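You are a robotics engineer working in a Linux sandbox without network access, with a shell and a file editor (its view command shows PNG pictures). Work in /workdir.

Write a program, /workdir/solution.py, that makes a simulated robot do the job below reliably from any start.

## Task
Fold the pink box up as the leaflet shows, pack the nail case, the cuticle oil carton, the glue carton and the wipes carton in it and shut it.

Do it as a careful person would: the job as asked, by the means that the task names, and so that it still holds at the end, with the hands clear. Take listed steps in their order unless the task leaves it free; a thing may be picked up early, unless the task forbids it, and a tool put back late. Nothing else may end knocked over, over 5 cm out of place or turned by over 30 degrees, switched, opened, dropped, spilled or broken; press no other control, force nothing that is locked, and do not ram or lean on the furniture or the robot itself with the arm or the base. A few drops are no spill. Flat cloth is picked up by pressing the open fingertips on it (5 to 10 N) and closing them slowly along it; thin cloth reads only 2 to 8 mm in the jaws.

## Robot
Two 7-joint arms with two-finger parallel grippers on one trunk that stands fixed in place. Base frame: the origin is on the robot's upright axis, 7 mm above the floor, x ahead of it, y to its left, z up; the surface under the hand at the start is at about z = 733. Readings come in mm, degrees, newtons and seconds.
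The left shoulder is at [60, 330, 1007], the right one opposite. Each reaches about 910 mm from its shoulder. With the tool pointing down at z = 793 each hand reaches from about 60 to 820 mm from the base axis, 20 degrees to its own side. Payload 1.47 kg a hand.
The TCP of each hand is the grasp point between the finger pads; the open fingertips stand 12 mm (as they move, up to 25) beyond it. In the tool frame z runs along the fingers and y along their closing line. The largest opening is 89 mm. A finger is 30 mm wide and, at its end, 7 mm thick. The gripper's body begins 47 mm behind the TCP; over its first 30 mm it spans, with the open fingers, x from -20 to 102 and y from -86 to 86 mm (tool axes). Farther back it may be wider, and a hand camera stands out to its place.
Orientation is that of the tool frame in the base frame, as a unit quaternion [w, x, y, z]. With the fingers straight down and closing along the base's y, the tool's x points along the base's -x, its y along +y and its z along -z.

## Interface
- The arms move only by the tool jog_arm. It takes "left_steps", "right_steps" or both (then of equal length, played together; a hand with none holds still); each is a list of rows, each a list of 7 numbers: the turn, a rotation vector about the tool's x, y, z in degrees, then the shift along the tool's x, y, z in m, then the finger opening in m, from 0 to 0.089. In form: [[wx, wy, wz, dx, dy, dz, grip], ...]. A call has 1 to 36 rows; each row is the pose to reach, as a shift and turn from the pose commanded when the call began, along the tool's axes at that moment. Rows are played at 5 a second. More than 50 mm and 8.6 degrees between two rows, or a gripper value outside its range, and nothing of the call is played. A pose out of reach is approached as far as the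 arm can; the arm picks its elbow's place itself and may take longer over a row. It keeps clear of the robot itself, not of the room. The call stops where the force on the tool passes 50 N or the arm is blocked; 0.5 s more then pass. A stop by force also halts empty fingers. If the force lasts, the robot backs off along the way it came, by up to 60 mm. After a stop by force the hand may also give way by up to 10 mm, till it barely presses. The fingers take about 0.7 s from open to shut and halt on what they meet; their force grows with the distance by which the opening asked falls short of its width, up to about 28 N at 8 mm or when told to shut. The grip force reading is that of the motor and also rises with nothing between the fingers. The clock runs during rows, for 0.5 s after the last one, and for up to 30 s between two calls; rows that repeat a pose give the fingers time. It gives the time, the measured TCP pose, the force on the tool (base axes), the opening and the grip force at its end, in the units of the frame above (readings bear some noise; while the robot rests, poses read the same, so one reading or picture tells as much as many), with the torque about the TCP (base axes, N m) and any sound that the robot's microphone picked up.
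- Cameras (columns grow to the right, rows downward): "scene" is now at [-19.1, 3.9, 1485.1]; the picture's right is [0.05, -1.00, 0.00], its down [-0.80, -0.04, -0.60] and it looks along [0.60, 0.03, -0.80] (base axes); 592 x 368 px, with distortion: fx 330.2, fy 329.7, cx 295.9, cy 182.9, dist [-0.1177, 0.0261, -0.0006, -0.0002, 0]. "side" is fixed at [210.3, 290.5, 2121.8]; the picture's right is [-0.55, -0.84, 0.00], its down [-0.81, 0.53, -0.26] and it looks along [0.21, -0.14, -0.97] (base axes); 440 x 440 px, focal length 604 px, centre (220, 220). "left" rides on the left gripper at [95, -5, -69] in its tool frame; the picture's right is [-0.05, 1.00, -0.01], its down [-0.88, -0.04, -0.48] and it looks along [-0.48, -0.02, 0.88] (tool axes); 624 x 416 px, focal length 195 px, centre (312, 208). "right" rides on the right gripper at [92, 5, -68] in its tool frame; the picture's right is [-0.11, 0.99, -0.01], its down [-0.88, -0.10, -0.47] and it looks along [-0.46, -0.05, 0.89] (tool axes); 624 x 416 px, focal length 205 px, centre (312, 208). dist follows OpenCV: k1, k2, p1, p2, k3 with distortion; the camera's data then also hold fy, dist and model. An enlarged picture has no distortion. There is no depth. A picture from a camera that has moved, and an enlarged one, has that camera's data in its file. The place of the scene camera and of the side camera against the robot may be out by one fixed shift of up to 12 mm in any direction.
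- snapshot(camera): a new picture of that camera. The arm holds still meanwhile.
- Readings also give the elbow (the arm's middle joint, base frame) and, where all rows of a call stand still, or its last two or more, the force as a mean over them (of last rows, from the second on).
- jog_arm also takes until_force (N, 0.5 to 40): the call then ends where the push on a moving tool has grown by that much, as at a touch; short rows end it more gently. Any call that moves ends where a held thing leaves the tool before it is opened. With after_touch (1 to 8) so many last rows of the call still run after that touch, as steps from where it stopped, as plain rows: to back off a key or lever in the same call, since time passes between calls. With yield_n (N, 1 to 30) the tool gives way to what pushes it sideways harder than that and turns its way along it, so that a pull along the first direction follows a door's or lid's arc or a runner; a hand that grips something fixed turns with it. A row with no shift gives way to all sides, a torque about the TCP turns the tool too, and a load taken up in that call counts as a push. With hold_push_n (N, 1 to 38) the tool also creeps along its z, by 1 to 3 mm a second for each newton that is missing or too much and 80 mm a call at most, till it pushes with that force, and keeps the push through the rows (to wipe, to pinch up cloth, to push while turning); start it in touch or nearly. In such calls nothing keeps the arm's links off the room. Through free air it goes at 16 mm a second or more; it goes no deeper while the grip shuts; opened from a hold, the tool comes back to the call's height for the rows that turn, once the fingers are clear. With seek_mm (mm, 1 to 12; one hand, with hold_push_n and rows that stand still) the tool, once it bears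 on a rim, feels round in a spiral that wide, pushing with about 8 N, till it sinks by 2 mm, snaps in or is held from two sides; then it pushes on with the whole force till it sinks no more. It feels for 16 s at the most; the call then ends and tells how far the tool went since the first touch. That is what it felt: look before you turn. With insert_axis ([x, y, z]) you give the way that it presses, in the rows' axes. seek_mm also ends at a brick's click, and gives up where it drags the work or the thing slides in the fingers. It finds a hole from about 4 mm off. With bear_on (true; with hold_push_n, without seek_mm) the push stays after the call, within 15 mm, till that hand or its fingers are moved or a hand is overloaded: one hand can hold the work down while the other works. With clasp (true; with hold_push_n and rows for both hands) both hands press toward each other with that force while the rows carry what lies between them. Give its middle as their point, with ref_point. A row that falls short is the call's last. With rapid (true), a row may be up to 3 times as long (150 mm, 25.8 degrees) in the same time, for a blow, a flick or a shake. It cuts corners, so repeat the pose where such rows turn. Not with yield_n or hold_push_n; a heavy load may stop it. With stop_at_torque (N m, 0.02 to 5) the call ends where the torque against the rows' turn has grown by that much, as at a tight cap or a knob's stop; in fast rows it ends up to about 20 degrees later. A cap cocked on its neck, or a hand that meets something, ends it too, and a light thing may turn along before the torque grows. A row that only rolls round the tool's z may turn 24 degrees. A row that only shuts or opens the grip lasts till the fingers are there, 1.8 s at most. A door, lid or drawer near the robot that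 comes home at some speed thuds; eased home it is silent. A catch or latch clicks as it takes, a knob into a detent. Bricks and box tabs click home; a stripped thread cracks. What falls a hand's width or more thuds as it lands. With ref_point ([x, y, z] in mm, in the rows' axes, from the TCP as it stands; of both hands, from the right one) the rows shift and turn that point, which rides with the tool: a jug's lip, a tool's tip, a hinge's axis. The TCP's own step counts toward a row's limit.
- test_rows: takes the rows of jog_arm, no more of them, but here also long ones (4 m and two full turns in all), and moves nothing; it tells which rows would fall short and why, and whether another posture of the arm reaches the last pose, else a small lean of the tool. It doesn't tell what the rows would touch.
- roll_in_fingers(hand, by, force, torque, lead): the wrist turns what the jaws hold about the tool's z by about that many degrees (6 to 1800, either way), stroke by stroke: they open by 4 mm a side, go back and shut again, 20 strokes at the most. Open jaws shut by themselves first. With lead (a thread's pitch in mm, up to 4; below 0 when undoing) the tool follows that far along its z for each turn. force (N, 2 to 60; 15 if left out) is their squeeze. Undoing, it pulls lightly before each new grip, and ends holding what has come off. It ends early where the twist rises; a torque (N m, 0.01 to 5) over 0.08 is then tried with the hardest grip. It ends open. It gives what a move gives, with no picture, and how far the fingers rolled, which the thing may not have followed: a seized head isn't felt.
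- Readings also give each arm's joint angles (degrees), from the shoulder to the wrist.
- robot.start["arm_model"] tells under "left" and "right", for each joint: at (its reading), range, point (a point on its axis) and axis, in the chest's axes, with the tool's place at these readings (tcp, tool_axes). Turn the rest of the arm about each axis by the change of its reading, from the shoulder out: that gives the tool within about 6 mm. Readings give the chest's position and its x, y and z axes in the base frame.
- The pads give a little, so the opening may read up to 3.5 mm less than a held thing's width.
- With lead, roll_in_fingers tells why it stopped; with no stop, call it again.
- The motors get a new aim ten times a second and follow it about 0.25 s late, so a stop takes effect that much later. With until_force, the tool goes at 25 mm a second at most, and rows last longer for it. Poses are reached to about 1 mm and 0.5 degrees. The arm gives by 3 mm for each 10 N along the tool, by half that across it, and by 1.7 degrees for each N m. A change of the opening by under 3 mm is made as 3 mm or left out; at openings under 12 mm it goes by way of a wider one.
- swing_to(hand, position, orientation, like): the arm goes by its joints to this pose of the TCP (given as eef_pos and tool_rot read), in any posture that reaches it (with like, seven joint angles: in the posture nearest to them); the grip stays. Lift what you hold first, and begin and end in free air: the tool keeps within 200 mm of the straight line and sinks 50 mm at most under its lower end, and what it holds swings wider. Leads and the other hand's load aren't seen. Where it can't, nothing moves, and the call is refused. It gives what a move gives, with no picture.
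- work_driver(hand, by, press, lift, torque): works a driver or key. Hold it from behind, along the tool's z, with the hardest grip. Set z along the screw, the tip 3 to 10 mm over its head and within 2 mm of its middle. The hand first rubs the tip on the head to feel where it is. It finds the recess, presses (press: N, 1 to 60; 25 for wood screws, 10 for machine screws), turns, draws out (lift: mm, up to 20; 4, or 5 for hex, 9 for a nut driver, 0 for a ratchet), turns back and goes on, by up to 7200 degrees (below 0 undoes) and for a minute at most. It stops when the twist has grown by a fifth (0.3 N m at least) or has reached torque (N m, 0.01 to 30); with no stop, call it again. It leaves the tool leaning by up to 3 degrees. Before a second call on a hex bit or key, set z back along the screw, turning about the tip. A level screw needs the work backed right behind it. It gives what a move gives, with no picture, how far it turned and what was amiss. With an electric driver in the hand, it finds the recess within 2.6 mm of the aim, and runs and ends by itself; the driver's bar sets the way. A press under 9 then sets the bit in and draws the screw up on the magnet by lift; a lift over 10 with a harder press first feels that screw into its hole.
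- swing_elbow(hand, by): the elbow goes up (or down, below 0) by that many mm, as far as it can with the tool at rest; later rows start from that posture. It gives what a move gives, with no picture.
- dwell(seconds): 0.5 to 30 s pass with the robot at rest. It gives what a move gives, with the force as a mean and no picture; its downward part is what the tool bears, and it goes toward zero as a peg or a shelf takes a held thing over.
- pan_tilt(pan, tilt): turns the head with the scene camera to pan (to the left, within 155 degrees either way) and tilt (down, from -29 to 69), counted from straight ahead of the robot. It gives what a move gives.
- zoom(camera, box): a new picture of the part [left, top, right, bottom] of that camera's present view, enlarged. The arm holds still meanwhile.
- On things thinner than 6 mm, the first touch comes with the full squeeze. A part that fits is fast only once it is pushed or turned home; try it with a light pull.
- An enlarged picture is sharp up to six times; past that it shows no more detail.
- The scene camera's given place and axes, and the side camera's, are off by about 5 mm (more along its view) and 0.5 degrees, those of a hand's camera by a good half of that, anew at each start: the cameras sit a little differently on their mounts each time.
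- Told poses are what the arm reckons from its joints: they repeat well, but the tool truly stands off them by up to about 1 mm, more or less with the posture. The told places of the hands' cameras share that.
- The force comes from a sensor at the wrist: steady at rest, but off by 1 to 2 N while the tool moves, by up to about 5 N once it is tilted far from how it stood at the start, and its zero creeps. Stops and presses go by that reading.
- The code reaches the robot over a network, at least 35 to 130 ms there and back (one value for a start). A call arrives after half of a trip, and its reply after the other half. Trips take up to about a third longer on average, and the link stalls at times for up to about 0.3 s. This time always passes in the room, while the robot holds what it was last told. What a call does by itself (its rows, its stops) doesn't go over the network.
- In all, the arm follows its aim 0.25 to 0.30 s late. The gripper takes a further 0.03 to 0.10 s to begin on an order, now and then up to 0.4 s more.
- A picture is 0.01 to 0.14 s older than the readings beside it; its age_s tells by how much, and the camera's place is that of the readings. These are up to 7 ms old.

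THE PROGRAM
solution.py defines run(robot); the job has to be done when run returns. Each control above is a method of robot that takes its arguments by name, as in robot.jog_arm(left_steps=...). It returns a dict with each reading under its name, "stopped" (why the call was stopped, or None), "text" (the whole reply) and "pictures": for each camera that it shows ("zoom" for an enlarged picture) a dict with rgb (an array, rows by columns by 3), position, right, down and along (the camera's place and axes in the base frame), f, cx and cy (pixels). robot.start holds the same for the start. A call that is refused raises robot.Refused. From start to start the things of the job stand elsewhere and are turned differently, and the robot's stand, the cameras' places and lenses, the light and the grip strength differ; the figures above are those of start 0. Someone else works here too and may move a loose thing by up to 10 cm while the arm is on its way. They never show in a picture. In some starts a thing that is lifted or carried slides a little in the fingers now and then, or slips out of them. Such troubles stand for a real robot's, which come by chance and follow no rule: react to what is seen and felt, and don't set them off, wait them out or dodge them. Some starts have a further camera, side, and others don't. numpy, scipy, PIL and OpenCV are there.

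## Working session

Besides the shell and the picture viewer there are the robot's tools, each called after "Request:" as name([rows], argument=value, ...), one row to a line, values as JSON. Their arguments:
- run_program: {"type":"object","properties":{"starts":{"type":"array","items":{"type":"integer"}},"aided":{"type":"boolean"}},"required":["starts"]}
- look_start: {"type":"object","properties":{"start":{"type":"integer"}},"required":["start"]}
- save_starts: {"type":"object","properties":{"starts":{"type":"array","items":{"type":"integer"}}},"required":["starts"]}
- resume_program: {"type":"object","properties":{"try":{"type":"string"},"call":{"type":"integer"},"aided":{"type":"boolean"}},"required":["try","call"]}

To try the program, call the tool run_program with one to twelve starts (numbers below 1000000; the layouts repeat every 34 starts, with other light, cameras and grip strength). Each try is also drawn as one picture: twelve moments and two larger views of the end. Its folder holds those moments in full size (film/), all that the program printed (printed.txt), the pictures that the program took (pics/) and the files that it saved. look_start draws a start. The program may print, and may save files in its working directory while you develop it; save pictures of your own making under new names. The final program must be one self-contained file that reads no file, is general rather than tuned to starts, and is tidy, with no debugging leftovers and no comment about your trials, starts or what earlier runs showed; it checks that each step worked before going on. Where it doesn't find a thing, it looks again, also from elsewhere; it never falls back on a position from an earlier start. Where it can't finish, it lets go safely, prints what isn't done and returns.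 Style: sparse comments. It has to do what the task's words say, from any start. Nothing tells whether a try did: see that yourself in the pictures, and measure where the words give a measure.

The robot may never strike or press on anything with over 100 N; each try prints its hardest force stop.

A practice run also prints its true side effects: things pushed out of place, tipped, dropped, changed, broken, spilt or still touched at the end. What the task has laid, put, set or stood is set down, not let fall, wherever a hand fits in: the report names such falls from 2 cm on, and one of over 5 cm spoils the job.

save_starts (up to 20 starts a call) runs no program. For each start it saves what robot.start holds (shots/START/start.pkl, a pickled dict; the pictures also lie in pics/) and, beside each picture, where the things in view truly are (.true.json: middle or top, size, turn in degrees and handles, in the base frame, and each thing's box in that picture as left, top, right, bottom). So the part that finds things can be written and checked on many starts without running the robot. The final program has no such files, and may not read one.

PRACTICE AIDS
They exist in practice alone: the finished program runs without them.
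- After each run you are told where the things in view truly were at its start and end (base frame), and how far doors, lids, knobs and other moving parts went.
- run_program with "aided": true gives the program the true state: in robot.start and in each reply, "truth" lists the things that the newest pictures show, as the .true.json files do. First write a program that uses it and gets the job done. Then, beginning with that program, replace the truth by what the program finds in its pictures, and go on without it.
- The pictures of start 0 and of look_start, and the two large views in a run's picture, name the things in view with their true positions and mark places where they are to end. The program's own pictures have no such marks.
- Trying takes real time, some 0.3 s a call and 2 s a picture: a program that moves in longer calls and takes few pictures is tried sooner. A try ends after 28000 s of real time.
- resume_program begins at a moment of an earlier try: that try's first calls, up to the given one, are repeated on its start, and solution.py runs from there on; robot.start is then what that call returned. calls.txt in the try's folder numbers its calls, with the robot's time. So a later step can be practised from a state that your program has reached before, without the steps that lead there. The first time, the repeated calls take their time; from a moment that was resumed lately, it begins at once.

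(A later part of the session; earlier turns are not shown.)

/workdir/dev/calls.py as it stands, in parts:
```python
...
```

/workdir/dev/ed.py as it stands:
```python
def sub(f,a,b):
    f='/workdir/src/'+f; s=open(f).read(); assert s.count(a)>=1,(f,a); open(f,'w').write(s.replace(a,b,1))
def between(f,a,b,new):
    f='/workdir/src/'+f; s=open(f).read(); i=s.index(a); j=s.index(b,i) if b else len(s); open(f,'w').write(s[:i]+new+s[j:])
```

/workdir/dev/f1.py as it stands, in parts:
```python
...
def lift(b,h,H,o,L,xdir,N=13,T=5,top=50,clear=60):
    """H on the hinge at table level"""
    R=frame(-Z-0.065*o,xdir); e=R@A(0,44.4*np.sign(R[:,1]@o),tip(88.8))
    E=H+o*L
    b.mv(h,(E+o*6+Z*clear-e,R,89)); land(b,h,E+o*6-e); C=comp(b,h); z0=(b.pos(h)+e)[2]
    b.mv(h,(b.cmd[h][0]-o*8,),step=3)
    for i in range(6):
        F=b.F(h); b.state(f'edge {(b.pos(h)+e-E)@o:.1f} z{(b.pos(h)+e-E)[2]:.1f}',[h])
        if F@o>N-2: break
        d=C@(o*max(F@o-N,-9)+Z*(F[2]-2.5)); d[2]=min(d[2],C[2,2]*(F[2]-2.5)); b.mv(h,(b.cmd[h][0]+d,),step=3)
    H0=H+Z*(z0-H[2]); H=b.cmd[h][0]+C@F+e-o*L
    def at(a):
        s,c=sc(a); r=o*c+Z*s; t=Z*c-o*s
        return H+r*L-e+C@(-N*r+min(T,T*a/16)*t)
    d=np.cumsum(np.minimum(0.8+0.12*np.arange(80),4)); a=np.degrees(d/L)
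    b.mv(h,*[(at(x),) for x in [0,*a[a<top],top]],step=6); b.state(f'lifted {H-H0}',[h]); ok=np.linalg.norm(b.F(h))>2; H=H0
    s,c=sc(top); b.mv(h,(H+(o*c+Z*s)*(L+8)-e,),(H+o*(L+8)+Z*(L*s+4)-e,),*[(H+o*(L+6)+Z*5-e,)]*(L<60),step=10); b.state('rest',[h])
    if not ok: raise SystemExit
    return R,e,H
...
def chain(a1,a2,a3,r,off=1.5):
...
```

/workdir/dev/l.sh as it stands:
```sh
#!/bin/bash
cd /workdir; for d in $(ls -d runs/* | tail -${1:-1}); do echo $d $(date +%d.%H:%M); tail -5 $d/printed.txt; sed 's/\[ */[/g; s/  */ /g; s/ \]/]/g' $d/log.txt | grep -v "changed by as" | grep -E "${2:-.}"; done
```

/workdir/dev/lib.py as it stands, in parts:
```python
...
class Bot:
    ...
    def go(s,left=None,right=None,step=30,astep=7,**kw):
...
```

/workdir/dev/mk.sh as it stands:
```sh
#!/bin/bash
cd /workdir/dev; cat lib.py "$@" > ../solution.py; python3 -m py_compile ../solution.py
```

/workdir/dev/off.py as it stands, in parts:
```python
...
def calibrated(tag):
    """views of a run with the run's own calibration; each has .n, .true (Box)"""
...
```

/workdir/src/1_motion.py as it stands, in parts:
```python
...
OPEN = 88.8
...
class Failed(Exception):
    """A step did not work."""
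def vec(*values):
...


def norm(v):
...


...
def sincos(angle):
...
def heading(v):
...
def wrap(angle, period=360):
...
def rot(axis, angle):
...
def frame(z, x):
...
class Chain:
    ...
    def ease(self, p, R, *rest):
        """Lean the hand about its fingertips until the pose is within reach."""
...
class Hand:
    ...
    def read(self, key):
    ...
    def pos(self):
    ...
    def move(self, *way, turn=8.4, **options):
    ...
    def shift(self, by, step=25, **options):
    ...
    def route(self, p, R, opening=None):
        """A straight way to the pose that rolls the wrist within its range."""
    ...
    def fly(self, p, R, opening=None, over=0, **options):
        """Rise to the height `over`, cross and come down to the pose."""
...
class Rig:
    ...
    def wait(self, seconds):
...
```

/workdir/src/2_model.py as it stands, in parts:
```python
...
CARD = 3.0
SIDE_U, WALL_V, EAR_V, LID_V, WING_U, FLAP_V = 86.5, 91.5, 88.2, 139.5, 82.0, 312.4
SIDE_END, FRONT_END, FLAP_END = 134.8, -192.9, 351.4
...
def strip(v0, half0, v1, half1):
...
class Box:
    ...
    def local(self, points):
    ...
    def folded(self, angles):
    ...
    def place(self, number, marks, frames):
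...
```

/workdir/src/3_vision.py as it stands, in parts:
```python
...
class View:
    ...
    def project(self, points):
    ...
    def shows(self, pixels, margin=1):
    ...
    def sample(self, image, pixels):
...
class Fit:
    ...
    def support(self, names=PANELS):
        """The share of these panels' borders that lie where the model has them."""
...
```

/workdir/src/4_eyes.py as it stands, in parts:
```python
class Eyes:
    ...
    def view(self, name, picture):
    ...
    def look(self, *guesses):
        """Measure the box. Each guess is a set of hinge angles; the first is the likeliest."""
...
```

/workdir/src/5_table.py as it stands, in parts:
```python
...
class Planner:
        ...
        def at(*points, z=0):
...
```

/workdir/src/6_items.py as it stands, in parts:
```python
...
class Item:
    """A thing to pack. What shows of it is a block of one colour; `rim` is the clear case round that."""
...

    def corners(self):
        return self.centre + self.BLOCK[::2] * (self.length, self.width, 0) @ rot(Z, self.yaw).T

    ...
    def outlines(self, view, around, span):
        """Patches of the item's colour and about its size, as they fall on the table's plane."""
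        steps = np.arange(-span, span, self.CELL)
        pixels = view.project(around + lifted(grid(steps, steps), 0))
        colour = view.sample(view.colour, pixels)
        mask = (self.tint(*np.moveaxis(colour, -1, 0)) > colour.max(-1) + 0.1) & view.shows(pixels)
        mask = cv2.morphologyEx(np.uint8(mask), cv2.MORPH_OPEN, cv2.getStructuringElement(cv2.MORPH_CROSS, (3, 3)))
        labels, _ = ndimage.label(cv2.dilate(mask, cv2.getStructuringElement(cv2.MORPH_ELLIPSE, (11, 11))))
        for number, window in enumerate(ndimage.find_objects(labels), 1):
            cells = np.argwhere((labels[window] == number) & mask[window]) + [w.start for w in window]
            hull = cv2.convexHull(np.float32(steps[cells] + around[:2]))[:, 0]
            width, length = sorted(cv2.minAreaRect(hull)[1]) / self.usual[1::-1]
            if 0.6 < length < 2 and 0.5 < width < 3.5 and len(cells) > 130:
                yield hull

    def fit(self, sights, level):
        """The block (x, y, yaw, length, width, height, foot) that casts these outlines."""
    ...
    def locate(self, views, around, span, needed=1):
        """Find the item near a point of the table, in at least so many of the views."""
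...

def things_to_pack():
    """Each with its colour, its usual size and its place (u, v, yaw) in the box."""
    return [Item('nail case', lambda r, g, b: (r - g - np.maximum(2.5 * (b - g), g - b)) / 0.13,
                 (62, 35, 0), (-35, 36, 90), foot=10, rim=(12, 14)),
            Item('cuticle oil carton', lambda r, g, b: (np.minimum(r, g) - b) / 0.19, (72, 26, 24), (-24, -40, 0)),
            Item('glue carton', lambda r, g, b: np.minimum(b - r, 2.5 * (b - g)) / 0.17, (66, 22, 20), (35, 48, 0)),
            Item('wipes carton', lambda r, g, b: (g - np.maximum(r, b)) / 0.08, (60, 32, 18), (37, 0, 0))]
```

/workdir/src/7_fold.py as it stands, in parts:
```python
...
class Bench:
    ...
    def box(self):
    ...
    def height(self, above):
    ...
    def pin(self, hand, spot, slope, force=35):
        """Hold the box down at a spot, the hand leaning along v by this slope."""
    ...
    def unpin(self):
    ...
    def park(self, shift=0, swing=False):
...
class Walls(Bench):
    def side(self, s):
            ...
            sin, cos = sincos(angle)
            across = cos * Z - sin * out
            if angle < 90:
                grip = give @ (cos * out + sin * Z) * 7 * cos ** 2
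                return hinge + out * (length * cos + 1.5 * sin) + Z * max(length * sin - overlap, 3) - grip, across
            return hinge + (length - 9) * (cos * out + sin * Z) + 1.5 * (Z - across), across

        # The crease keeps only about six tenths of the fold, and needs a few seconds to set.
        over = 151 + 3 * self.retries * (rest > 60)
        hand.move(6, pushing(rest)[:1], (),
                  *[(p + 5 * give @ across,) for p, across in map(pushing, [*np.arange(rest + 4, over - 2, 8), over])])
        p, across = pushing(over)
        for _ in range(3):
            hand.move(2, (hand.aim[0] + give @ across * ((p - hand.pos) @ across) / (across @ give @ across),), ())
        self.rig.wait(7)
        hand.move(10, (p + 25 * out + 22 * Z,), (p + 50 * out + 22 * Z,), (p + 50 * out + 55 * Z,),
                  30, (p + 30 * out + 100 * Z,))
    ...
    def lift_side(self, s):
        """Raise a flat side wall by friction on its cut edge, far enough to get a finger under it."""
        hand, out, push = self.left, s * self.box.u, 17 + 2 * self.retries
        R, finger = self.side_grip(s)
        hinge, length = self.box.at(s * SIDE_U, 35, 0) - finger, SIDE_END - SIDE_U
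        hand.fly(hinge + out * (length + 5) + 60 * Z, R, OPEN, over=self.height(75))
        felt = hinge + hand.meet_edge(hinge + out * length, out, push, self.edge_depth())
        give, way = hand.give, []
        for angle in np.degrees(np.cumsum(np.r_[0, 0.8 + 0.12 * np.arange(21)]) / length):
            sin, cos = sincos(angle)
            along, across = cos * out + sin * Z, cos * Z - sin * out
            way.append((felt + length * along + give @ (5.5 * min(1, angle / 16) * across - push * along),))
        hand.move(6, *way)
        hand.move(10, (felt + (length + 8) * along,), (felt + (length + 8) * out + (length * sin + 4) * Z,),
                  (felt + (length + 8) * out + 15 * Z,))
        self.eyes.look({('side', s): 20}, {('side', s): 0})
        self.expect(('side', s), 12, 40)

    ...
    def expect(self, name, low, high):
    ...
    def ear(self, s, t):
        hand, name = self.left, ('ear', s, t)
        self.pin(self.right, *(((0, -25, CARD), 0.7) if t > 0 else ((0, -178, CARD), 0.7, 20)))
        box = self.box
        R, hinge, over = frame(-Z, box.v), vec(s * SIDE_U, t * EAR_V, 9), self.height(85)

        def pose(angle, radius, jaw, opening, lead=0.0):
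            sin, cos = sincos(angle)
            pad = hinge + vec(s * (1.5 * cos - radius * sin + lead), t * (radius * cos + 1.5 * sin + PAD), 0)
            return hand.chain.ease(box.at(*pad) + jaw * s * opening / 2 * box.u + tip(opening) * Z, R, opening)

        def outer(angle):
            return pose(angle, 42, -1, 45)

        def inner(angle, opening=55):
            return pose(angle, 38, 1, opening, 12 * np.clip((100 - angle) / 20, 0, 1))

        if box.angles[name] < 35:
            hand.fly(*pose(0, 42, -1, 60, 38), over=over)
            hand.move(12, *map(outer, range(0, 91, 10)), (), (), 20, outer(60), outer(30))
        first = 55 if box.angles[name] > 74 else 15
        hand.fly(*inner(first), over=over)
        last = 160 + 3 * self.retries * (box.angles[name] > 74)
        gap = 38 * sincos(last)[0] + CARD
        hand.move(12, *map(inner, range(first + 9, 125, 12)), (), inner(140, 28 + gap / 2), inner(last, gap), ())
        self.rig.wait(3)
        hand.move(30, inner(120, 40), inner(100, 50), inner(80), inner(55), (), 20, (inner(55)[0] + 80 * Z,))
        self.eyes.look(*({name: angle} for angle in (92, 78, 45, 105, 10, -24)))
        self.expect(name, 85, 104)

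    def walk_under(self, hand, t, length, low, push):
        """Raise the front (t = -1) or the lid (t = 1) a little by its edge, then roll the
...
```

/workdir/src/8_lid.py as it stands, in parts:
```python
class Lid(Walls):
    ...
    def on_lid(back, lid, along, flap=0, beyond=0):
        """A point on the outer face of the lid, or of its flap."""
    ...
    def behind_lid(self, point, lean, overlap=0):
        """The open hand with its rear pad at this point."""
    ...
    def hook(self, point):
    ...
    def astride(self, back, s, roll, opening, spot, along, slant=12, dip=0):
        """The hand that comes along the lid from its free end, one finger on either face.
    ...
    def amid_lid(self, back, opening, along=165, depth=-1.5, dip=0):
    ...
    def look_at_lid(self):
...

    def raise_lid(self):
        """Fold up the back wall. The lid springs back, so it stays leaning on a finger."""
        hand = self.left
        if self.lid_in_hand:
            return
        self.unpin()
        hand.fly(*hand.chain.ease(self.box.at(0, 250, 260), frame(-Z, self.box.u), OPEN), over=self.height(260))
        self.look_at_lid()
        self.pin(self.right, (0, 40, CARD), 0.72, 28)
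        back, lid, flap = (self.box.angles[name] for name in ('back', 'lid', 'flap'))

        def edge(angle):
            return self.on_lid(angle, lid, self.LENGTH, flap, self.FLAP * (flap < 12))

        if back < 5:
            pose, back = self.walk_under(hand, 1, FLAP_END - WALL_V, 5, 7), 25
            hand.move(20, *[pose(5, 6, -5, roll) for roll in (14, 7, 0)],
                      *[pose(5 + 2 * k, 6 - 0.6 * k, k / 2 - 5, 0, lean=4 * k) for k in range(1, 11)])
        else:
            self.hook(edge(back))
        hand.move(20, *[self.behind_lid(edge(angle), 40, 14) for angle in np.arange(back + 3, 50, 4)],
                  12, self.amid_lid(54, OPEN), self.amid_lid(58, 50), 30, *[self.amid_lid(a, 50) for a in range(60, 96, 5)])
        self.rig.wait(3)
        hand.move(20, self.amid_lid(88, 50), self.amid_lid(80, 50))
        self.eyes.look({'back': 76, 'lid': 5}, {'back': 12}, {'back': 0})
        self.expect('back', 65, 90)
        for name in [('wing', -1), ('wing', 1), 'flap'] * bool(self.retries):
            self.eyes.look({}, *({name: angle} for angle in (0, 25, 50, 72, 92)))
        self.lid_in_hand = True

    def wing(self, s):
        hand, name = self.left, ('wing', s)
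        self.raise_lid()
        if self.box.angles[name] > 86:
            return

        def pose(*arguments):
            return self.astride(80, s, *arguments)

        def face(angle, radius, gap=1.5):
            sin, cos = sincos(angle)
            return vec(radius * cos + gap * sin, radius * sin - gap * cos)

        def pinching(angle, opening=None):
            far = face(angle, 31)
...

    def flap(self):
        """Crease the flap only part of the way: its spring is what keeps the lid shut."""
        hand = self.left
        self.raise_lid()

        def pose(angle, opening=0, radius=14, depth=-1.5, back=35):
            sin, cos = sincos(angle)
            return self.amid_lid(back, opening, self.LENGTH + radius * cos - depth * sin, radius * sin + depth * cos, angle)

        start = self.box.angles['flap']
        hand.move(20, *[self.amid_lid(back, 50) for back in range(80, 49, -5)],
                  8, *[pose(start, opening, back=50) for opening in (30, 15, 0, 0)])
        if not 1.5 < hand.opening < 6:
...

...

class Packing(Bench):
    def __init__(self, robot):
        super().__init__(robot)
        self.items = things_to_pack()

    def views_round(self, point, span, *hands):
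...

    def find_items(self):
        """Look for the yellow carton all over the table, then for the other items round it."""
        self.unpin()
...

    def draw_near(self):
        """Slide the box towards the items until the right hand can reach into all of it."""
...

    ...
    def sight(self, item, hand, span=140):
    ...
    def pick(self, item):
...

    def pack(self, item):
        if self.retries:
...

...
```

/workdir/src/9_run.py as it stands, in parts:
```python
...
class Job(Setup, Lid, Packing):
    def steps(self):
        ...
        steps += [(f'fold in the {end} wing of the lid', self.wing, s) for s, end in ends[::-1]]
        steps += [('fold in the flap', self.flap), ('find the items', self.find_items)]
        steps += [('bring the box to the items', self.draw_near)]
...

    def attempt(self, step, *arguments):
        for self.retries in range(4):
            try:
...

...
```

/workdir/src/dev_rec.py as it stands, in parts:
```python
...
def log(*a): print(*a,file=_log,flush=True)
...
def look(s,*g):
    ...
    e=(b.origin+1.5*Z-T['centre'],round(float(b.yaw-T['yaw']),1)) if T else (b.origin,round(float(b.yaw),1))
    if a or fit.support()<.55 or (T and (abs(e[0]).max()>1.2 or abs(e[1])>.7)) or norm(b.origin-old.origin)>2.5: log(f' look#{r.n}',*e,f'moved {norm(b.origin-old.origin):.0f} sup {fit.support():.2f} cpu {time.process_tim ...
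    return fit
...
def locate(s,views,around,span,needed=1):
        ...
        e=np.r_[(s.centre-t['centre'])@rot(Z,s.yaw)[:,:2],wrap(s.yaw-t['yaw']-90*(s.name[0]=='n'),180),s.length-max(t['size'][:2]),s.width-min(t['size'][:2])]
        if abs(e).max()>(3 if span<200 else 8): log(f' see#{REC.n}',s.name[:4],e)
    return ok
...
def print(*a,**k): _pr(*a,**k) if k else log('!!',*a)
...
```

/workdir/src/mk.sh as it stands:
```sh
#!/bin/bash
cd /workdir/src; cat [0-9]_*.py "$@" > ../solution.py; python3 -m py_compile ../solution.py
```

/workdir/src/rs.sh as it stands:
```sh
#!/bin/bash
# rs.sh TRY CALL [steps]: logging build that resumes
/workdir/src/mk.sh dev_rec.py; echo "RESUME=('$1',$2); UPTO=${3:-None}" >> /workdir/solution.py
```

```bash
cd /workdir && cat > /tmp/e.py <<'E'
exec(open('/workdir/dev/ed.py').read())
between('8_lid.py','    def raise_lid(self):','    def flap(self):','''    def raise_lid(self):
        """Fold up the back wall. The lid springs back, so it stays leaning on a finger."""
        hand, spot = self.left, (0, 40, CARD)
        if self.lid_in_hand:
            return
        if self.pinned != (self.right, spot):
            self.unpin()
        hand.fly(*hand.chain.ease(self.box.at(0, 250, 260), frame(-Z, self.box.u), OPEN), over=self.height(260))
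        self.look_at_lid()
        self.pin(self.right, spot, 0.72, 28)
        back, lid, flap = (self.box.angles[name] for name in ('back', 'lid', 'flap'))

        def edge(angle):
            return self.on_lid(angle, lid, self.LENGTH, flap, self.FLAP * (flap < 12))

        if back < 5:
            pose, back = self.walk_under(hand, 1, FLAP_END - WALL_V, 5, 7), 25
            hand.move(20, *[pose(5, 6, -5, roll) for roll in (14, 7, 0)],
                      *[pose(5 + 2 * k, 6 - 0.6 * k, k / 2 - 5, 0, lean=4 * k) for k in range(1, 11)])
        else:
            back = max(5, back - 7)
            self.hook(edge(back))
        hand.move(20, *[self.behind_lid(edge(angle), 40, 14) for angle in np.arange(back + 3, 50, 4)],
                  12, self.amid_lid(54, OPEN), self.amid_lid(58, 50),
                  30, *[self.amid_lid(angle, 50) for angle in range(60, 96, 5)])
        self.rig.wait(3)
        hand.move(20, self.amid_lid(88, 50), self.amid_lid(80, 50))
        self.eyes.look({'back': 76, 'lid': 5}, {'back': 30}, {'back': 12}, {'back': 0})
        self.expect('back', 65, 90)
        for name in [('wing', -1), ('wing', 1), 'flap'] * bool(self.retries):
            self.eyes.look({}, *({name: angle} for angle in (0, 25, 50, 72, 92)))
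        self.lid_in_hand = True

    @staticmethod
    def on_wing(angle, radius, off=1.5):
        sin, cos = sincos(angle)
        return vec(radius * cos + off * sin, radius * sin - off * cos)

    def turn_wing(self, s):
        """Pinch the flat wing and turn it in as far as the fingers can go."""
        hand, start = self.left, self.box.angles['wing', s]

        def pose(angle, opening=0, back=80, radius=10):
            return self.astride(back, s, -angle, opening, self.on_wing(angle, radius), 136)

        hand.move(15, self.astride(80, s, 0, 50, (0, -1.5), 162), *[pose(start, opening) for opening in (30, 15, 0, 0)])
        if not 1.5 < hand.opening < 6:
            raise Failed('the wing is not between the fingers')
        hand.move(*map(pose, (*np.arange(start, 95, 7), 99, 99, 99, *range(99, 49, -7))))
        hand.move(*[pose(50, 0, back) for back in range(75, 54, -5)], pose(50, 16, 55), (), 10, pose(50, 16, 55, 55))
        self.eyes.box = self.box.folded({('wing', s): 51, 'back': 30, 'lid': 1})
        self.lid_in_hand = False

    def wing(self, s):
        """Squeeze the wing flat against the lid, so that it springs back to a right angle."""
        hand, name = self.left, ('wing', s)
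        self.raise_lid()
        if self.box.angles[name] < 30:
            self.turn_wing(s)
            self.raise_lid()

        def pose(opening, u, along, slant=18):
            return self.astride(80, s, 0, opening, (u, -1.5), along, slant)

        def pinching(angle, opening=None):
            far = self.on_wing(angle, 31)
            near = vec(min(-8, far[0]), -1.5)
            return self.astride(80, s, heading((far - near)[::-1]), opening or norm(far - near), near, 143)

        for gap in (14, 13, 12):
            first = max(self.box.angles[name], 47) - 15
            hand.move(15, pose(50, -9, 165, 12), pose(50, -9, 143), 5, pose(56, -9, 143),
                      pinching(first, 56), (), pinching(first), (), *map(pinching, np.arange(110, first, -9)[::-1]))
            if norm(hand.force) > 10:
                raise Failed('the finger is caught on the wing')
            hand.move(pinching(120), 4, *[pose(opening, -33, 142) for opening in (27, 23, 19, gap, gap)])
            self.rig.wait(3)
            hand.move(3, pose(30, -33, 142), 6, pose(50, -26, 165), pose(50, -45, 165, 0))
            self.eyes.look(*({name: angle} for angle in (91, 78, 62, 46, 28, 0)))
            if not 30 < self.box.angles[name] < 86:
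                break
        self.expect(name, 83, 103)

''')
sub('8_lid.py','''            self.raise_lid()

        def pose(opening, u''','''            self.raise_lid()
        if self.box.angles[name] > 86:
            return

        def pose(opening, u''')
between('8_lid.py','    def find_items(self):','    def draw_near','''    def find_items(self, first):
        """Look for one item, all over the table if need be, then for the others round it."""
        self.unpin()
        self.park(50 * (self.retries % 3) * vec(-1, -1, 0))
        spots = [vec(560, y, self.height(0)) for y in (-150, 250, -500)]
        if not any(first.locate(self.views_round(spot, 260, *self.rig.hands), spot, 330, 2)
                   for spot in [first.centre] * (first.centre is not None) + spots):
            raise Failed(f'the {first.name} is nowhere in sight')
        views = self.views_round(first.centre, 200 + 30 * self.retries, *self.rig.hands)
        for item in self.items:
            if not item.packed and not item.locate(views, first.centre, 300, 2) and item.centre is None:
                raise Failed(f'the {item.name} is nowhere in sight')

''')
between('8_lid.py','    def pack(self, item):',None,'''    def set_down(self, hand, p):
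        """Lower the held item until it rests, and let go if that is about at p."""
        self.holding(hand, hand.move(12, (p + 35 * Z,), (), carrying=True))
        hand.move(3, (p - 8 * Z,), until_force=3, carrying=True)
        self.holding(hand)
        rests = hand.pos[2] < p[2] + 11
        if rests:
            hand.move(2, (hand.aim[0] + 0.8 * Z,), (None, None, hand.opening + 10), ())
        hand.move(12, (p + self.LIFT,))
        return rests

    @staticmethod
    def holding(hand, slipped=False):
        if slipped or hand.read('gripper_force') < 2:
            raise Failed('the item slipped out of the fingers')

    def carry(self, item, hand, turn):
        source, R, _ = hand.aim

        def placing():
            spin = rot(Z, self.box.yaw + item.slot[2] + turn - item.yaw)
            return self.box.at(*item.slot[:2], 0) + spin @ (source - item.centre), spin @ R

        self.holding(hand, hand.shift(self.LIFT, 12, carrying=True))
        for _ in range(3):
            p, Q = placing()
            self.holding(hand, hand.move(25, *hand.route(p + self.LIFT, Q), carrying=True))
            self.eyes.look()
            if norm(placing()[0] - p) < 2.5:
                break
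        if not self.set_down(hand, placing()[0]):
            self.holding(hand, hand.move(25, *hand.route(source + self.LIFT, R), carrying=True))
            self.set_down(hand, source)
            raise Failed(f'the {item.name} met something on its way into the box')
        item.centre = self.box.at(*item.slot[:2], 0)
        hand.shift(30 * Z)
        self.sight(item, hand, 100)

    def lies_well(self, item):
        """Whether the item is clear of the wings and the flap and, at first, also in its own place."""
        u, v, _ = self.box.local(item.corners()).T
        in_place = norm(vec(u.mean(), v.mean()) - item.slot[:2]) < 9
        return abs(u).max() < 78 and -68 < v.min() < v.max() < 87 and (in_place or self.retries > 2)

    def pack(self, item):
        if self.retries:
            self.find_items(item)
        self.eyes.look()
        if self.retries < 4 or not self.lies_well(item):
            self.carry(item, *self.pick(item))
        if not self.lies_well(item):
            raise Failed(f'the {item.name} does not lie in its place')
        item.packed = True
''')
sub('8_lid.py','class Packing(Bench):\n','class Packing(Bench):\n    LIFT = 62 * Z\n\n')
sub('9_run.py',"('find the items', self.find_items)","('find the items', self.find_items, self.items[1])")
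sub('9_run.py','range(4)','range(6)')
between('6_items.py','    def __init__','    def corners','''    def __init__(self, name, tint, usual, slot, foot=3, rim=(0, 0), grain=65):
        self.name, self.tint, self.slot, self.rim, self.grain = name, tint, slot, rim, grain
        self.usual = vec(*usual, foot)
        self.centre = self.yaw = self.length = self.width = None
        self.packed = False

''')
between('6_items.py','        colour = view.sample','        labels, _','''        tint = self.tint(*np.moveaxis(np.log(view.sample(view.colour, pixels) + 0.05), -1, 0)) * view.shows(pixels)
        tint = ndimage.white_tophat(ndimage.grey_opening(tint.clip(0), 3), self.grain)
        mask = np.uint8(tint > np.maximum(1, 0.4 * ndimage.maximum_filter(tint, 55)))
''')
between('6_items.py','def things_to_pack',None,'''def things_to_pack():
    """Each with its colour, its usual size and its place (u, v, yaw) in the box."""
    return [Item('nail case', lambda r, g, b: (r - np.maximum(g, b) - abs(g - b)) / 0.14,
                 (62, 35, 0), (-35, 32, 90), foot=10, rim=(12, 14), grain=13),
            Item('cuticle oil carton', lambda r, g, b: (np.minimum(r, g) - b) / 0.2, (72, 26, 24), (-24, -41, 0)),
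            Item('glue carton', lambda r, g, b: np.minimum(b - r, 2.5 * (b - g)) / 0.17, (66, 22, 20), (35, 45, 0)),
            Item('wipes carton', lambda r, g, b: (g - np.maximum(r, b)) / 0.07, (60, 32, 18), (37, -2, 0))]
''')
E
python3 /tmp/e.py && src/mk.sh && python3 dev/ti.py 2>&1 | tail -40; cat > dev/ti2.py <<'E'
# replays every group of zoom views of runs through Item.locate
exec(open('/workdir/dev/ti.py').read().split("if __name__")[0])
def groups(V):
    k=[v.kind for v in V]
    for i in range(len(V)):
        if k[i:i+5]==['sl','sr','zs','zl','zr']: yield V[i+2:i+5]
        elif k[i:i+3] in(['sr','zs','zr'],['sl','zs','zl']): yield V[i+1:i+3]
if __name__=='__main__':
  for tag in sys.argv[1:]:
    eyes,V=calibrated(tag)
    for G in groups(V):
        T=G[0].T; lv=eyes.box.origin[2]; out=[]
        for it in things_to_pack():
            t=T[it.name]; c=vec(*t['centre'][:2],lv); LOG.clear()
            if not all(v.shows(v.project(c),30) for v in G[-1:]): continue
            ok=it.locate(G,c,200,len(G)-1)
            if not ok: out.append(f'{it.name[:4]} MISS {[round(r[0]) for r,n in LOG]}'); continue
            r,n=[(r,n) for r,n in LOG if r[1][0]==it.centre[0]][0]
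            e=np.r_[(it.centre-c)@rot(Z,it.yaw)[:,:2],wrap(it.yaw-t['yaw']-90*(it.name[0]=='n'),180),it.length-max(t['size'][:2]),it.width-min(t['size'][:2])]
            out.append(f'{it.name[:4]} {" ".join("%.0f"%x for x in e)} c{r[0]:.0f} n{n}')
        print(tag,G[0].n,len(G),' | '.join(out))
E
python3 dev/ti2.py 063
```

```text
1 wipe other [[43, 3, 850, -320]]
3 cuti [-2.1 -2.5 -4.9 -5.6 -6.2 -0.2  3.1  8.7]
3 wipe other [[34, 3, 960, -420]]
4 nail [ -0.7  -4.8   0.2  -0.5   1.6 -19.    4.2   5.7]
4 glue [ 4.5 -1.3  0.1 -1.2 -2.1 -0.9  2.   4.6]
5 wipe other [[30, 3, 970, -420]]
6 cuti [-5.  -5.2  0.7 -0.4  0.3 -2.   1.5  7.8]
6 wipe other [[37, 3, 920, -440]]
11 nail [  0.5   4.9   0.2  -0.9  -3.  -18.    7.   12.6]
11 cuti [-4.3  0.2 -0.2 -5.8 -3.  -1.5  3.6  7.9]
11 wipe [-4.9  0.1  2.3 -3.4 -3.4  1.   3.8  7. ]
13 nail MISS [31, 31]
17 wipe other [[24, 2, 980, -210]]
19 nail [ -4.2  -2.2   0.1 -16.3  -3.8 -19.    7.    7.9]
19 cuti [ 4.8  1.  -0.5  0.8 -4.8 -1.  -0.6  6.1]
21 nail MISS []
23 nail [  4.2  -2.3  -0.3  -0.5   1.6 -18.    6.1   4.3]
24 nail MISS []
26 wipe other [[24, 2, 920, -60]]
27 wipe other [[38, 3, 980, -260]]
29 wipe other [[20, 2, 950, -100]]
30 glue [ 0.1 -4.3  4.4 -1.3 -3.4 -1.5  2.5  6.2]
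30 wipe other [[24, 2, 960, -300]]
30 wipe [ 1.2 -4.4  1.9 -2.7 -5.7 -1.4  0.8  4.5]
31 nail MISS []
31 wipe other [[22, 2, 940, -290]]
32 wipe other [[42, 2, 960, -90]]
nail 26 [ -0.2   0.3   0.4  -0.5  -0.6 -18.1   5.6   5.3] [1.5 1.5 0.9 1.2 1.9 0.7 0.9 4.1] [18.]
cuti 30 [-0.3 -1.1 -0.3 -3.7 -3.8 -1.3  1.7  5. ] [1.7 1.7 1.4 1.3 1.4 1.1 0.9 2.2] [13.2]
glue 32 [-0.2 -1.  -0.1 -2.  -2.3 -0.7  2.   4.6] [1.8 1.7 1.1 1.1 1.3 0.8 1.  1.8] [10.5]
wipe 32 [-0.3 -0.6 -0.  -3.4 -3.  -0.7  1.8  5.5] [1.8 1.6 1.3 1.2 1.5 0.8 1.  3.5] [20.7]
063 259 3 nail 1 -1 1 0 -1 c3 n3 | cuti 2 -1 -0 -2 -1 c3 n3 | glue 0 -2 -1 -5 -5 c3 n3 | wipe 2 -0 1 -0 -3 c3 n3
063 264 3 nail 1 -1 1 1 1 c3 n3 | cuti 2 -1 -0 -2 -1 c1 n3 | glue 0 -2 -1 -4 -4 c2 n3 | wipe 2 0 1 -0 -2 c2 n3
063 269 3 nail 1 -1 1 1 1 c3 n3 | cuti 2 -1 -0 -2 -1 c1 n3 | glue 0 -2 -1 -4 -4 c2 n3 | wipe 2 1 1 -0 -3 c1 n3
063 274 3 nail 1 -1 1 1 1 c3 n3 | cuti 2 -1 -0 -1 -1 c2 n3 | glue -0 -2 -1 -4 -4 c2 n3 | wipe 2 0 0 -0 -2 c2 n3
063 282 3 nail 1 -1 1 0 0 c3 n3 | cuti 2 -1 -0 -2 -1 c2 n3 | glue -0 -2 -2 -5 -5 c8 n3 | wipe 2 0 1 -0 -2 c2 n3
063 287 3 nail 1 -1 0 0 0 c3 n3 | cuti 2 -0 -0 -2 -1 c2 n3 | glue -0 -2 -2 -5 -5 c7 n3 | wipe 2 1 1 -0 -2 c2 n3
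063 292 3 nail 1 -1 1 0 1 c3 n3 | cuti 2 -0 -0 -2 -1 c2 n3 | glue -0 -2 -2 -5 -5 c11 n3 | wipe 2 1 1 -0 -2 c2 n3
063 300 3 nail 1 -1 1 0 -0 c3 n3 | cuti 2 -1 -0 -2 -1 c2 n3 | glue -0 -2 -2 -4 -4 c4 n2 | wipe 2 0 1 -0 -2 c3 n3
063 305 3 nail 1 -1 1 0 -1 c4 n3 | cuti 2 -0 -0 -2 -1 c2 n3 | glue -0 -2 -2 -4 -4 c4 n2 | wipe 2 0 1 -0 -2 c3 n3
063 310 3 nail 1 -1 1 -0 -1 c4 n3 | cuti 2 -1 -0 -2 -1 c2 n3 | glue -0 -2 -2 -4 -4 c4 n2 | wipe 2 1 1 0 -2 c3 n3
063 315 3 nail 1 -1 0 -0 -0 c3 n3 | cuti 2 -0 -0 -2 -1 c2 n3 | glue -0 -2 -2 -4 -4 c4 n2 | wipe 2 1 1 -0 -1 c3 n3
063 332 2 nail 0 -1 1 0 1 c3 n2 | cuti MISS [31, 31]
063 347 2 nail -1 -1 -2 0 -0 c7 n2
063 355 3 nail -1 -0 -1 -1 -0 c2 n3 | cuti 2 -1 -0 -2 -1 c2 n3 | glue -0 -2 -2 -5 -6 c13 n3 | wipe 2 0 1 -0 -2 c2 n3
063 360 3 nail -1 -0 -1 -1 -0 c2 n3 | cuti 2 -1 -0 -2 -1 c2 n3 | glue -0 -2 -2 -5 -5 c6 n3 | wipe 1 0 1 -0 -2 c2 n3
063 365 3 nail -1 -0 -1 -1 -0 c2 n3 | cuti 2 -1 -0 -2 -1 c2 n3 | glue -0 -2 -2 -5 -5 c7 n3 | wipe 1 0 1 -0 -2 c2 n3
063 370 3 nail -1 -0 -1 -1 -0 c2 n3 | cuti 2 -0 -0 -2 -1 c2 n3 | glue -0 -2 -2 -5 -5 c9 n3 | wipe 1 0 0 -1 -2 c2 n3
063 378 3 nail -1 0 -1 -0 -2 c2 n3 | cuti 2 -0 -0 -2 -1 c2 n3 | glue -0 -2 -2 -4 -5 c4 n2 | wipe 2 0 1 -0 -1 c3 n3
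063 383 3 nail -1 -0 -1 -1 -2 c2 n3 | cuti 2 -1 0 -2 -1 c2 n3 | glue -0 -2 -2 -4 -4 c4 n2 | wipe 2 0 1 0 -1 c3 n3
063 388 3 nail -1 0 -1 -1 -2 c2 n3 | cuti 2 -0 0 -2 -1 c2 n3 | glue -0 -2 -2 -4 -4 c4 n2 | wipe 2 0 1 0 -2 c3 n3
063 393 3 nail -1 -0 -1 -1 -1 c2 n3 | cuti 2 -0 0 -2 -1 c2 n3 | glue -0 -2 -2 -4 -4 c4 n2 | wipe 2 0 1 0 -2 c3 n3
063 401 3 nail -1 0 -1 -1 -2 c2 n3 | cuti 2 -0 0 -3 -2 c2 n3 | glue 0 -1 -2 -5 -6 c11 n3 | wipe MISS [42, 42, 42]
063 406 3 nail -1 0 -1 -1 -2 c2 n3 | cuti 2 -0 0 -3 -2 c2 n3 | glue 0 -1 -2 -5 -6 c12 n3 | wipe MISS [44, 44, 44]
063 411 3 nail 4 2 4 9 -2 c14 n3 | cuti 2 -0 0 -3 -2 c2 n3 | glue 1 -1 -2 -5 -6 c13 n3 | wipe MISS [58, 58, 58]
```

```bash
cd /workdir; src/rs.sh 060_start11 193; nproc
```

```text
2
```

Request:
resume_program(try="060_start11", call=193, aided=true)

```text
start 11: the program ran to its end; ended at 604 s after 201 calls; force stops 0; side effects: none; picture: runs/064_start11/film.png
truly, at the start (base frame, mm): pink box middle [520.0, 112.0, 747.0], turned 9.0 degrees; nail case middle [590.0, -166.0, 759.0], turned -146.0 degrees; pink box inside top [520.0, 113.0, 749.0], turned 9.0 degrees; cuticle oil carton middle [641.0, -227.0, 761.0], turned 46.0 degrees; glue carton middle [682.0, -267.0, 759.0], turned -102.0 degrees; wipes carton middle [693.0, -352.0, 758.0], turned 16.0 degrees; pink box left side middle [411.0, 94.0, 747.0], turned to 0.0 degrees (shut 90.0, open 0.0); pink box left back ear middle [393.0, 208.0, 747.0], turned to 0.0 degrees (shut 90.0, open 0.0); pink box left front ear middle [430.0, -22.0, 747.0], turned to -0.0 degrees (shut 90.0, open 0.0); pink box back wall middle [502.0, 226.0, 747.0], turned to -0.0 degrees (shut 90.0, open 0.0); pink box front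 wall middle [539.0, -3.0, 747.0], turned to -0.0 degrees (shut 90.0, open 0.0); pink box wall top middle [543.0, -30.0, 747.0], turned to -0.0 degrees (shut 90.0, open 0.0); pink box right side middle [630.0, 129.0, 747.0], turned to 0.0 degrees (shut 90.0, open 0.0); pink box inner wall middle [547.0, -56.0, 747.0], turned to 0.0 degrees (shut 90.0, open 0.0); pink box right back ear middle [612.0, 243.0, 747.0], turned to 0.0 degrees (shut 90.0, open 0.0); pink box right front ear middle [648.0, 13.0, 747.0], turned to -0.0 degrees (shut 90.0, open 0.0)
truly, at the end (base frame, mm): pink box middle [517.0, 107.0, 747.0], turned 6.0 degrees; nail case middle [480.0, 135.0, 758.0], turned 6.0 degrees; pink box inside top [517.0, 109.0, 749.0], turned 6.0 degrees; cuticle oil carton middle [497.0, 64.0, 760.0], turned 6.0 degrees; glue carton middle [545.0, 156.0, 758.0], turned -174.0 degrees; wipes carton middle [553.0, 109.0, 757.0], turned 6.0 degrees; pink box right back ear middle [568.0, 201.0, 772.0], turned to 89.4 degrees (shut 90.0, open 0.0); pink box back wall middle [508.0, 199.0, 771.0], turned to 87.3 degrees (shut 90.0, open 0.0); pink box wall top middle [526.0, 19.0, 796.0], turned to 83.4 degrees (shut 90.0, open 0.0); order tray middle [645.0, -238.0, 750.0], turned -54.0 degrees; pink box lid middle [516.0, 114.0, 796.0], turned to 92.0 degrees (shut 90.0, open 0.0); pink box left back ear middle [449.0, 189.0, 771.0], turned to 89.4 degrees (shut 90.0, open 0.0); pink box lid flap middle [526.0, 27.0, 778.0], turned to 86.7 degrees (shut 90.0, open 0.0); pink box front wall middle [527.0, 16.0, 771.0], turned to 89.5 degrees (shut 90.0, open 0.0); pink box inner wall middle [526.0, 22.0, 772.0], turned to 96.5 degrees (shut 90.0, open 0.0); pink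 box right front ear middle [584.0, 25.0, 772.0], turned to 89.6 degrees (shut 90.0, open 0.0)
truly, parts that move: pink box left side turns from 90 (shut) to 0 (open) degrees: 0 at the start, 0 to 90.2 on the way, 90.2 at the end; pink box left back ear turns from 90 (shut) to 0 (open) degrees: 0 at the start, 0 to 92 on the way, 89.4 at the end; pink box left front ear turns from 90 (shut) to 0 (open) degrees: -0 at the start, -0 to 89.6 on the way, 89.6 at the end; pink box back wall turns from 90 (shut) to 0 (open) degrees: -0 at the start, -0 to 90.6 on the way, 87.3 at the end; pink box front wall turns from 90 (shut) to 0 (open) degrees: -0 at the start, -0 to 90.5 on the way, 89.5 at the end; pink box wall top turns from 90 (shut) to 0 (open) degrees: -0 at the start, -0 to 83.4 on the way, 83.4 at the end; pink box right side turns from 90 (shut) to 0 (open) degrees: 0 at the start, 0 to 89.1 on the way, 89.1 at the end; pink box inner wall turns from 90 (shut) to 0 (open) degrees: 0 at the start, 0 to 97.9 on the way, 96.5 at the end
```

```bash
cd /workdir && dev/l.sh 1 | cut -c1-200
```

```text
runs/064_start11 04.17:23
== wing[1] #193 t316
 look#200 [0.4 1.2 0.] 0.8 moved 0 sup 0.86 cpu 0.2 RLW=48/48
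 look#208 [0.5 -0.5 0.] 0.8 moved 1 sup 0.80 cpu 0.2 BW=75/76 LID=6/5
 look#215 [0.1 -0.3 0.] 0.7 moved 0 sup 0.76 cpu 0.3 RLW=93/94
== wing[-1] #215 t361
 look#222 [0.7 0.6 0.] 0.8 moved 1 sup 0.83 cpu 0.2 BW=36/36 LLW=48/48
 look#230 [0.7 0.2 0.] 0.7 moved 0 sup 0.79 cpu 0.2 BW=76/76 LID=6/5
 stopped: stopped in row 10 (left hand): the held thing left the tool; the commanded pose is now the measured one
 look#238 [0.3 0.8 0.] 0.3 moved 1 sup 0.80 cpu 0.2 LLW=91/94
== flap #238 t408
 look#244 [0.3 0.7 0.] 0.6 moved 0 sup 0.86 cpu 0.2 BW=34/35 LID=1/-0 LF=51/52
== find_items['cuticle oil carton'] #244 t420
== draw_near #256 t426
 look#267 [0.6 -0.4 0.] -0.1 moved 10 sup 0.75 cpu 1.1 
== pack['nail case'] #267 t440
== pack['cuticle oil carton'] #291 t467
 see#314 cuti [1.1 0.7 -0.2 -3.1 -0.9]
== pack['glue carton'] #314 t490
 see#321 glue [0.8 -0.4 0.6 -3.3 -3.1]
 see#337 glue [0.1 0.5 0.4 -7.3 -1.4]
== pack['wipes carton'] #337 t514
 see#360 wipe [0.3 0.6 -1. -7.2 -1.9]
== shut #360 t540 517 106 5
 stopped: stopped in row 1 (left hand): the held thing left the tool; the commanded pose is now the measured one
 look#393 [0.7 1.1 0.] 0.2 moved 2 sup 0.50 cpu 8.6 LID=96/92 LF=67/87
== park #393 t592
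!! The box is folded, packed and shut.
```

View /workdir/runs/064_start11/film.png

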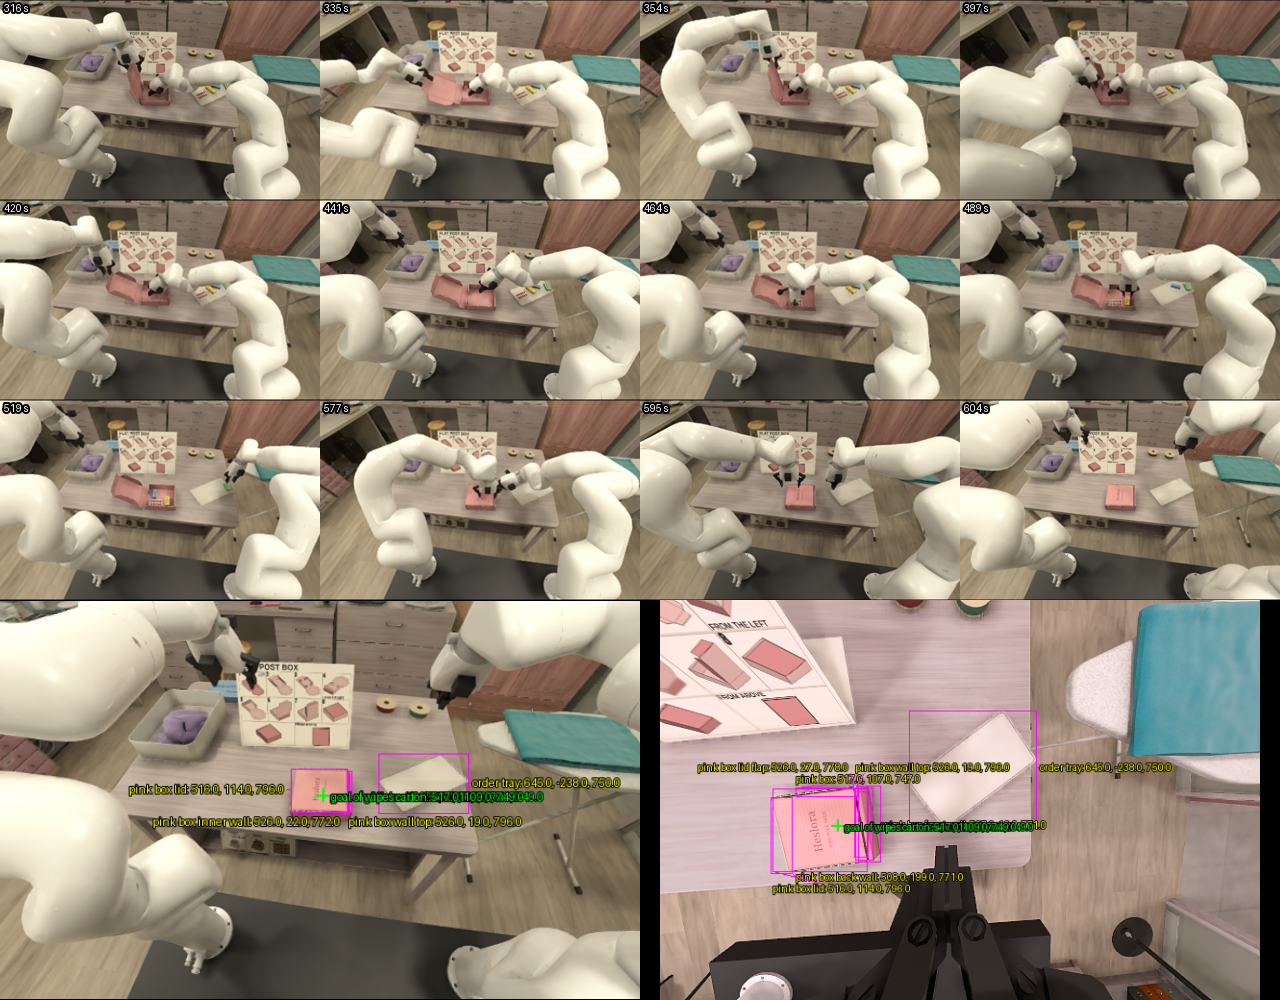

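```bash
cd /workdir; cp -r src /tmp/src064; python3 dev/calls.py 064 361 395 'back wall' lid 'lid flap' | cut -c1-150
```

```text
361 jog L10 R10 t543 box 517.0 106.0 745.5 6.0 |l 67 219 384 g25 F -0 1 0 |r 14 -278 385 g43 F 0 0 -0 35 -1 51 
365 jog R11 t546 box 517.0 106.0 745.5 6.0 |l 67 219 384 g25 F 0 1 0 |r 51 -106 100 g0 F 0 0 -0 35 -1 51 
369 jog R12 t550 box 517.0 106.0 745.5 6.0 |l 66 219 385 g25 F 0 1 0 |r 50 -106 68 g0 F -1 -1 27 35 -1 51 
370 jog R3 hold bear t551 box 517.0 106.0 745.5 6.0 |l 66 219 385 g25 F -0 1 0 |r 50 -105 68 g0 F -4 -2 32 35 -1 51 
371 jog L6 t554 box 517.0 106.0 745.5 6.0 |l -13 270 219 g89 F -0 0 -0 |r 50 -105 68 g0 F -4 -2 32 35 -1 51 
372 jog L7 t556 box 517.0 107.0 745.5 6.0 |l -13 239 149 g89 F -0 0 0 |r 50 -106 68 g0 F -4 -2 32 35 -1 51 
373 jog L29 t562 box 517.0 107.0 745.5 6.0 |l -14 -61 141 g89 F -0 1 1 |r 50 -106 68 g0 F -4 -2 32 90 54 51 
374 jog L4 t564 box 517.0 107.0 745.5 6.0 |l -14 -49 130 g89 F 0 1 1 |r 50 -106 68 g0 F -4 -2 32 91 56 51 
375 jog L2 t565 box 517.0 107.0 745.5 6.0 |l -14 -45 122 g89 F -0 -0 2 |r 50 -106 68 g0 F -4 -2 32 89 58 56 
376 jog L3 t566 box 517.0 107.0 745.5 6.0 |l -14 -38 114 g89 F 1 -2 3 |r 50 -106 68 g0 F -4 -2 32 83 65 66 
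377 jog L3 t568 box 517.0 107.0 745.5 6.0 |l -14 -28 109 g90 F -0 -4 10 |r 50 -106 68 g0 F -3 -2 31 83 64 84 
378 jog L2 t568 box 517.0 107.0 745.5 6.0 |l -13 -30 112 g91 F -1 -4 12 |r 50 -106 68 g0 F -3 -2 32 83 64 82 
379 jog L1 t570 box 517.0 107.0 745.5 6.0 |l -13 -29 106 g90 F -0 -1 2 |r 50 -106 68 g0 F -4 -2 32 84 68 94 stopped in row 1 (left hand): the held thi
380 jog L3 t571 box 517.0 107.0 745.5 6.0 |l -14 -25 99 g89 F 1 -3 4 |r 50 -106 68 g0 F -4 -2 32 84 71 103 
381 jog L2 t572 box 517.0 107.0 745.5 6.0 |l -14 -26 90 g89 F 1 -3 5 |r 50 -106 68 g0 F -3 -2 32 85 75 109 
382 jog L2 t573 box 517.0 107.0 745.5 6.0 |l -14 -29 82 g89 F 2 -5 4 |r 50 -106 68 g0 F -3 -2 32 86 78 109 
383 jog L2 t574 box 517.0 107.0 745.5 6.0 |l -14 -31 75 g89 F 1 -3 3 |r 50 -106 68 g0 F -4 -2 32 86 81 108 
384 jog L8 t577 box 517.0 107.0 745.5 6.0 |l -15 -40 63 g90 F 0 -0 5 |r 50 -106 68 g0 F -3 -2 32 87 92 87 
385 jog L15 t580 box 517.0 107.0 745.5 6.0 |l -15 60 161 g89 F -0 1 0 |r 50 -106 68 g0 F -3 -2 31 87 92 87 
386 jog R6 t582 box 517.0 107.0 745.5 6.0 |l -14 61 161 g89 F 0 0 0 |r 51 -106 77 g0 F -0 0 0 87 92 87 
387 jog R7 t584 box 517.0 107.0 745.5 6.0 |l -14 61 161 g89 F -0 1 0 |r 0 -192 151 g0 F -0 1 -0 87 92 87 
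388 dwe seco t592 box 517.0 107.0 745.5 6.0 |l -15 61 161 g89 F 0 0 0 |r 0 -191 151 g0 F -0 0 0 87 92 87 
394 jog L8 R8 t604 box 517.0 107.0 745.5 6.0 |l 67 218 383 g89 F 0 1 0 |r 14 -281 386 g0 F -0 0 0 87 92 87 
```

```bash
cd /workdir && cat > /tmp/e.py <<'E'
exec(open('/workdir/dev/ed.py').read())
sub('7_fold.py','151 + 3 * self.retries','151 + 3 * min(self.retries, 3)')
sub('7_fold.py','17 + 2 * self.retries','17 + 2 * min(self.retries, 2)')
sub('7_fold.py','160 + 3 * self.retries','160 + 3 * min(self.retries, 3)')
sub('dev_rec.py',"if a or fit.support()<.55 or (T and (abs(e[0]).max()>1.2 or abs(e[1])>.7)) or norm(b.origin-old.origin)>2.5: log(f' look#{r.n}',*e,","bad=fit.support()<.5 or (T and (abs(e[0]).max()>1.8 or abs(e[1])>1.2))\n    if a or bad or norm(b.origin-old.origin)>2.5: log(f' look#{r.n}'+' BAD'*bool(bad)+' MOVED'*bool(norm(b.origin-old.origin)>25),*e,")
sub('dev_rec.py',"if abs(e).max()>(3 if span<200 else 8)","if abs(e*(1,1,1,.4,.7)).max()>(3 if span<200 else 8)")
E
python3 /tmp/e.py; src/mk.sh dev_rec.py; cat > dev/s.py <<'E'
# compact summary of the last N runs: only troubles, with their step
import sys,glob,re
for d in sorted(glob.glob('/workdir/runs/'+sys.argv[1]+'*')):
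    out=[]; step=''; shown=None
    try: L=open(d+'/log.txt').read().splitlines()
    except OSError: L=[]
    for l in L:
        l=re.sub(r' +',' ',l).replace('[ ','[').replace(' ]',']').strip()
        if l.startswith('=='): step=l[3:].replace("'",'').replace(' carton',''); continue
        if l.startswith('!!') or 'BAD' in l or 'MOVED' in l or l.startswith('see') or (l.startswith('stopped') and 'left the tool' not in l and 'changed by as' not in l):
            if 'packed and shut' in l: out.append('OK '+step.split()[-1]); continue
            if step!=shown: out.append('\n  '+step+':'); shown=step
            out.append(re.sub(r' cpu [\d.]+','',l.replace('!! Trouble:','!'))[:110]+' |')
    P=open(d+'/printed.txt').read().strip().splitlines()
    print(d.split('/')[-1],*out,*['\n   '+p[:150] for p in P[-8:]])
E
```

```text
(no output)
```

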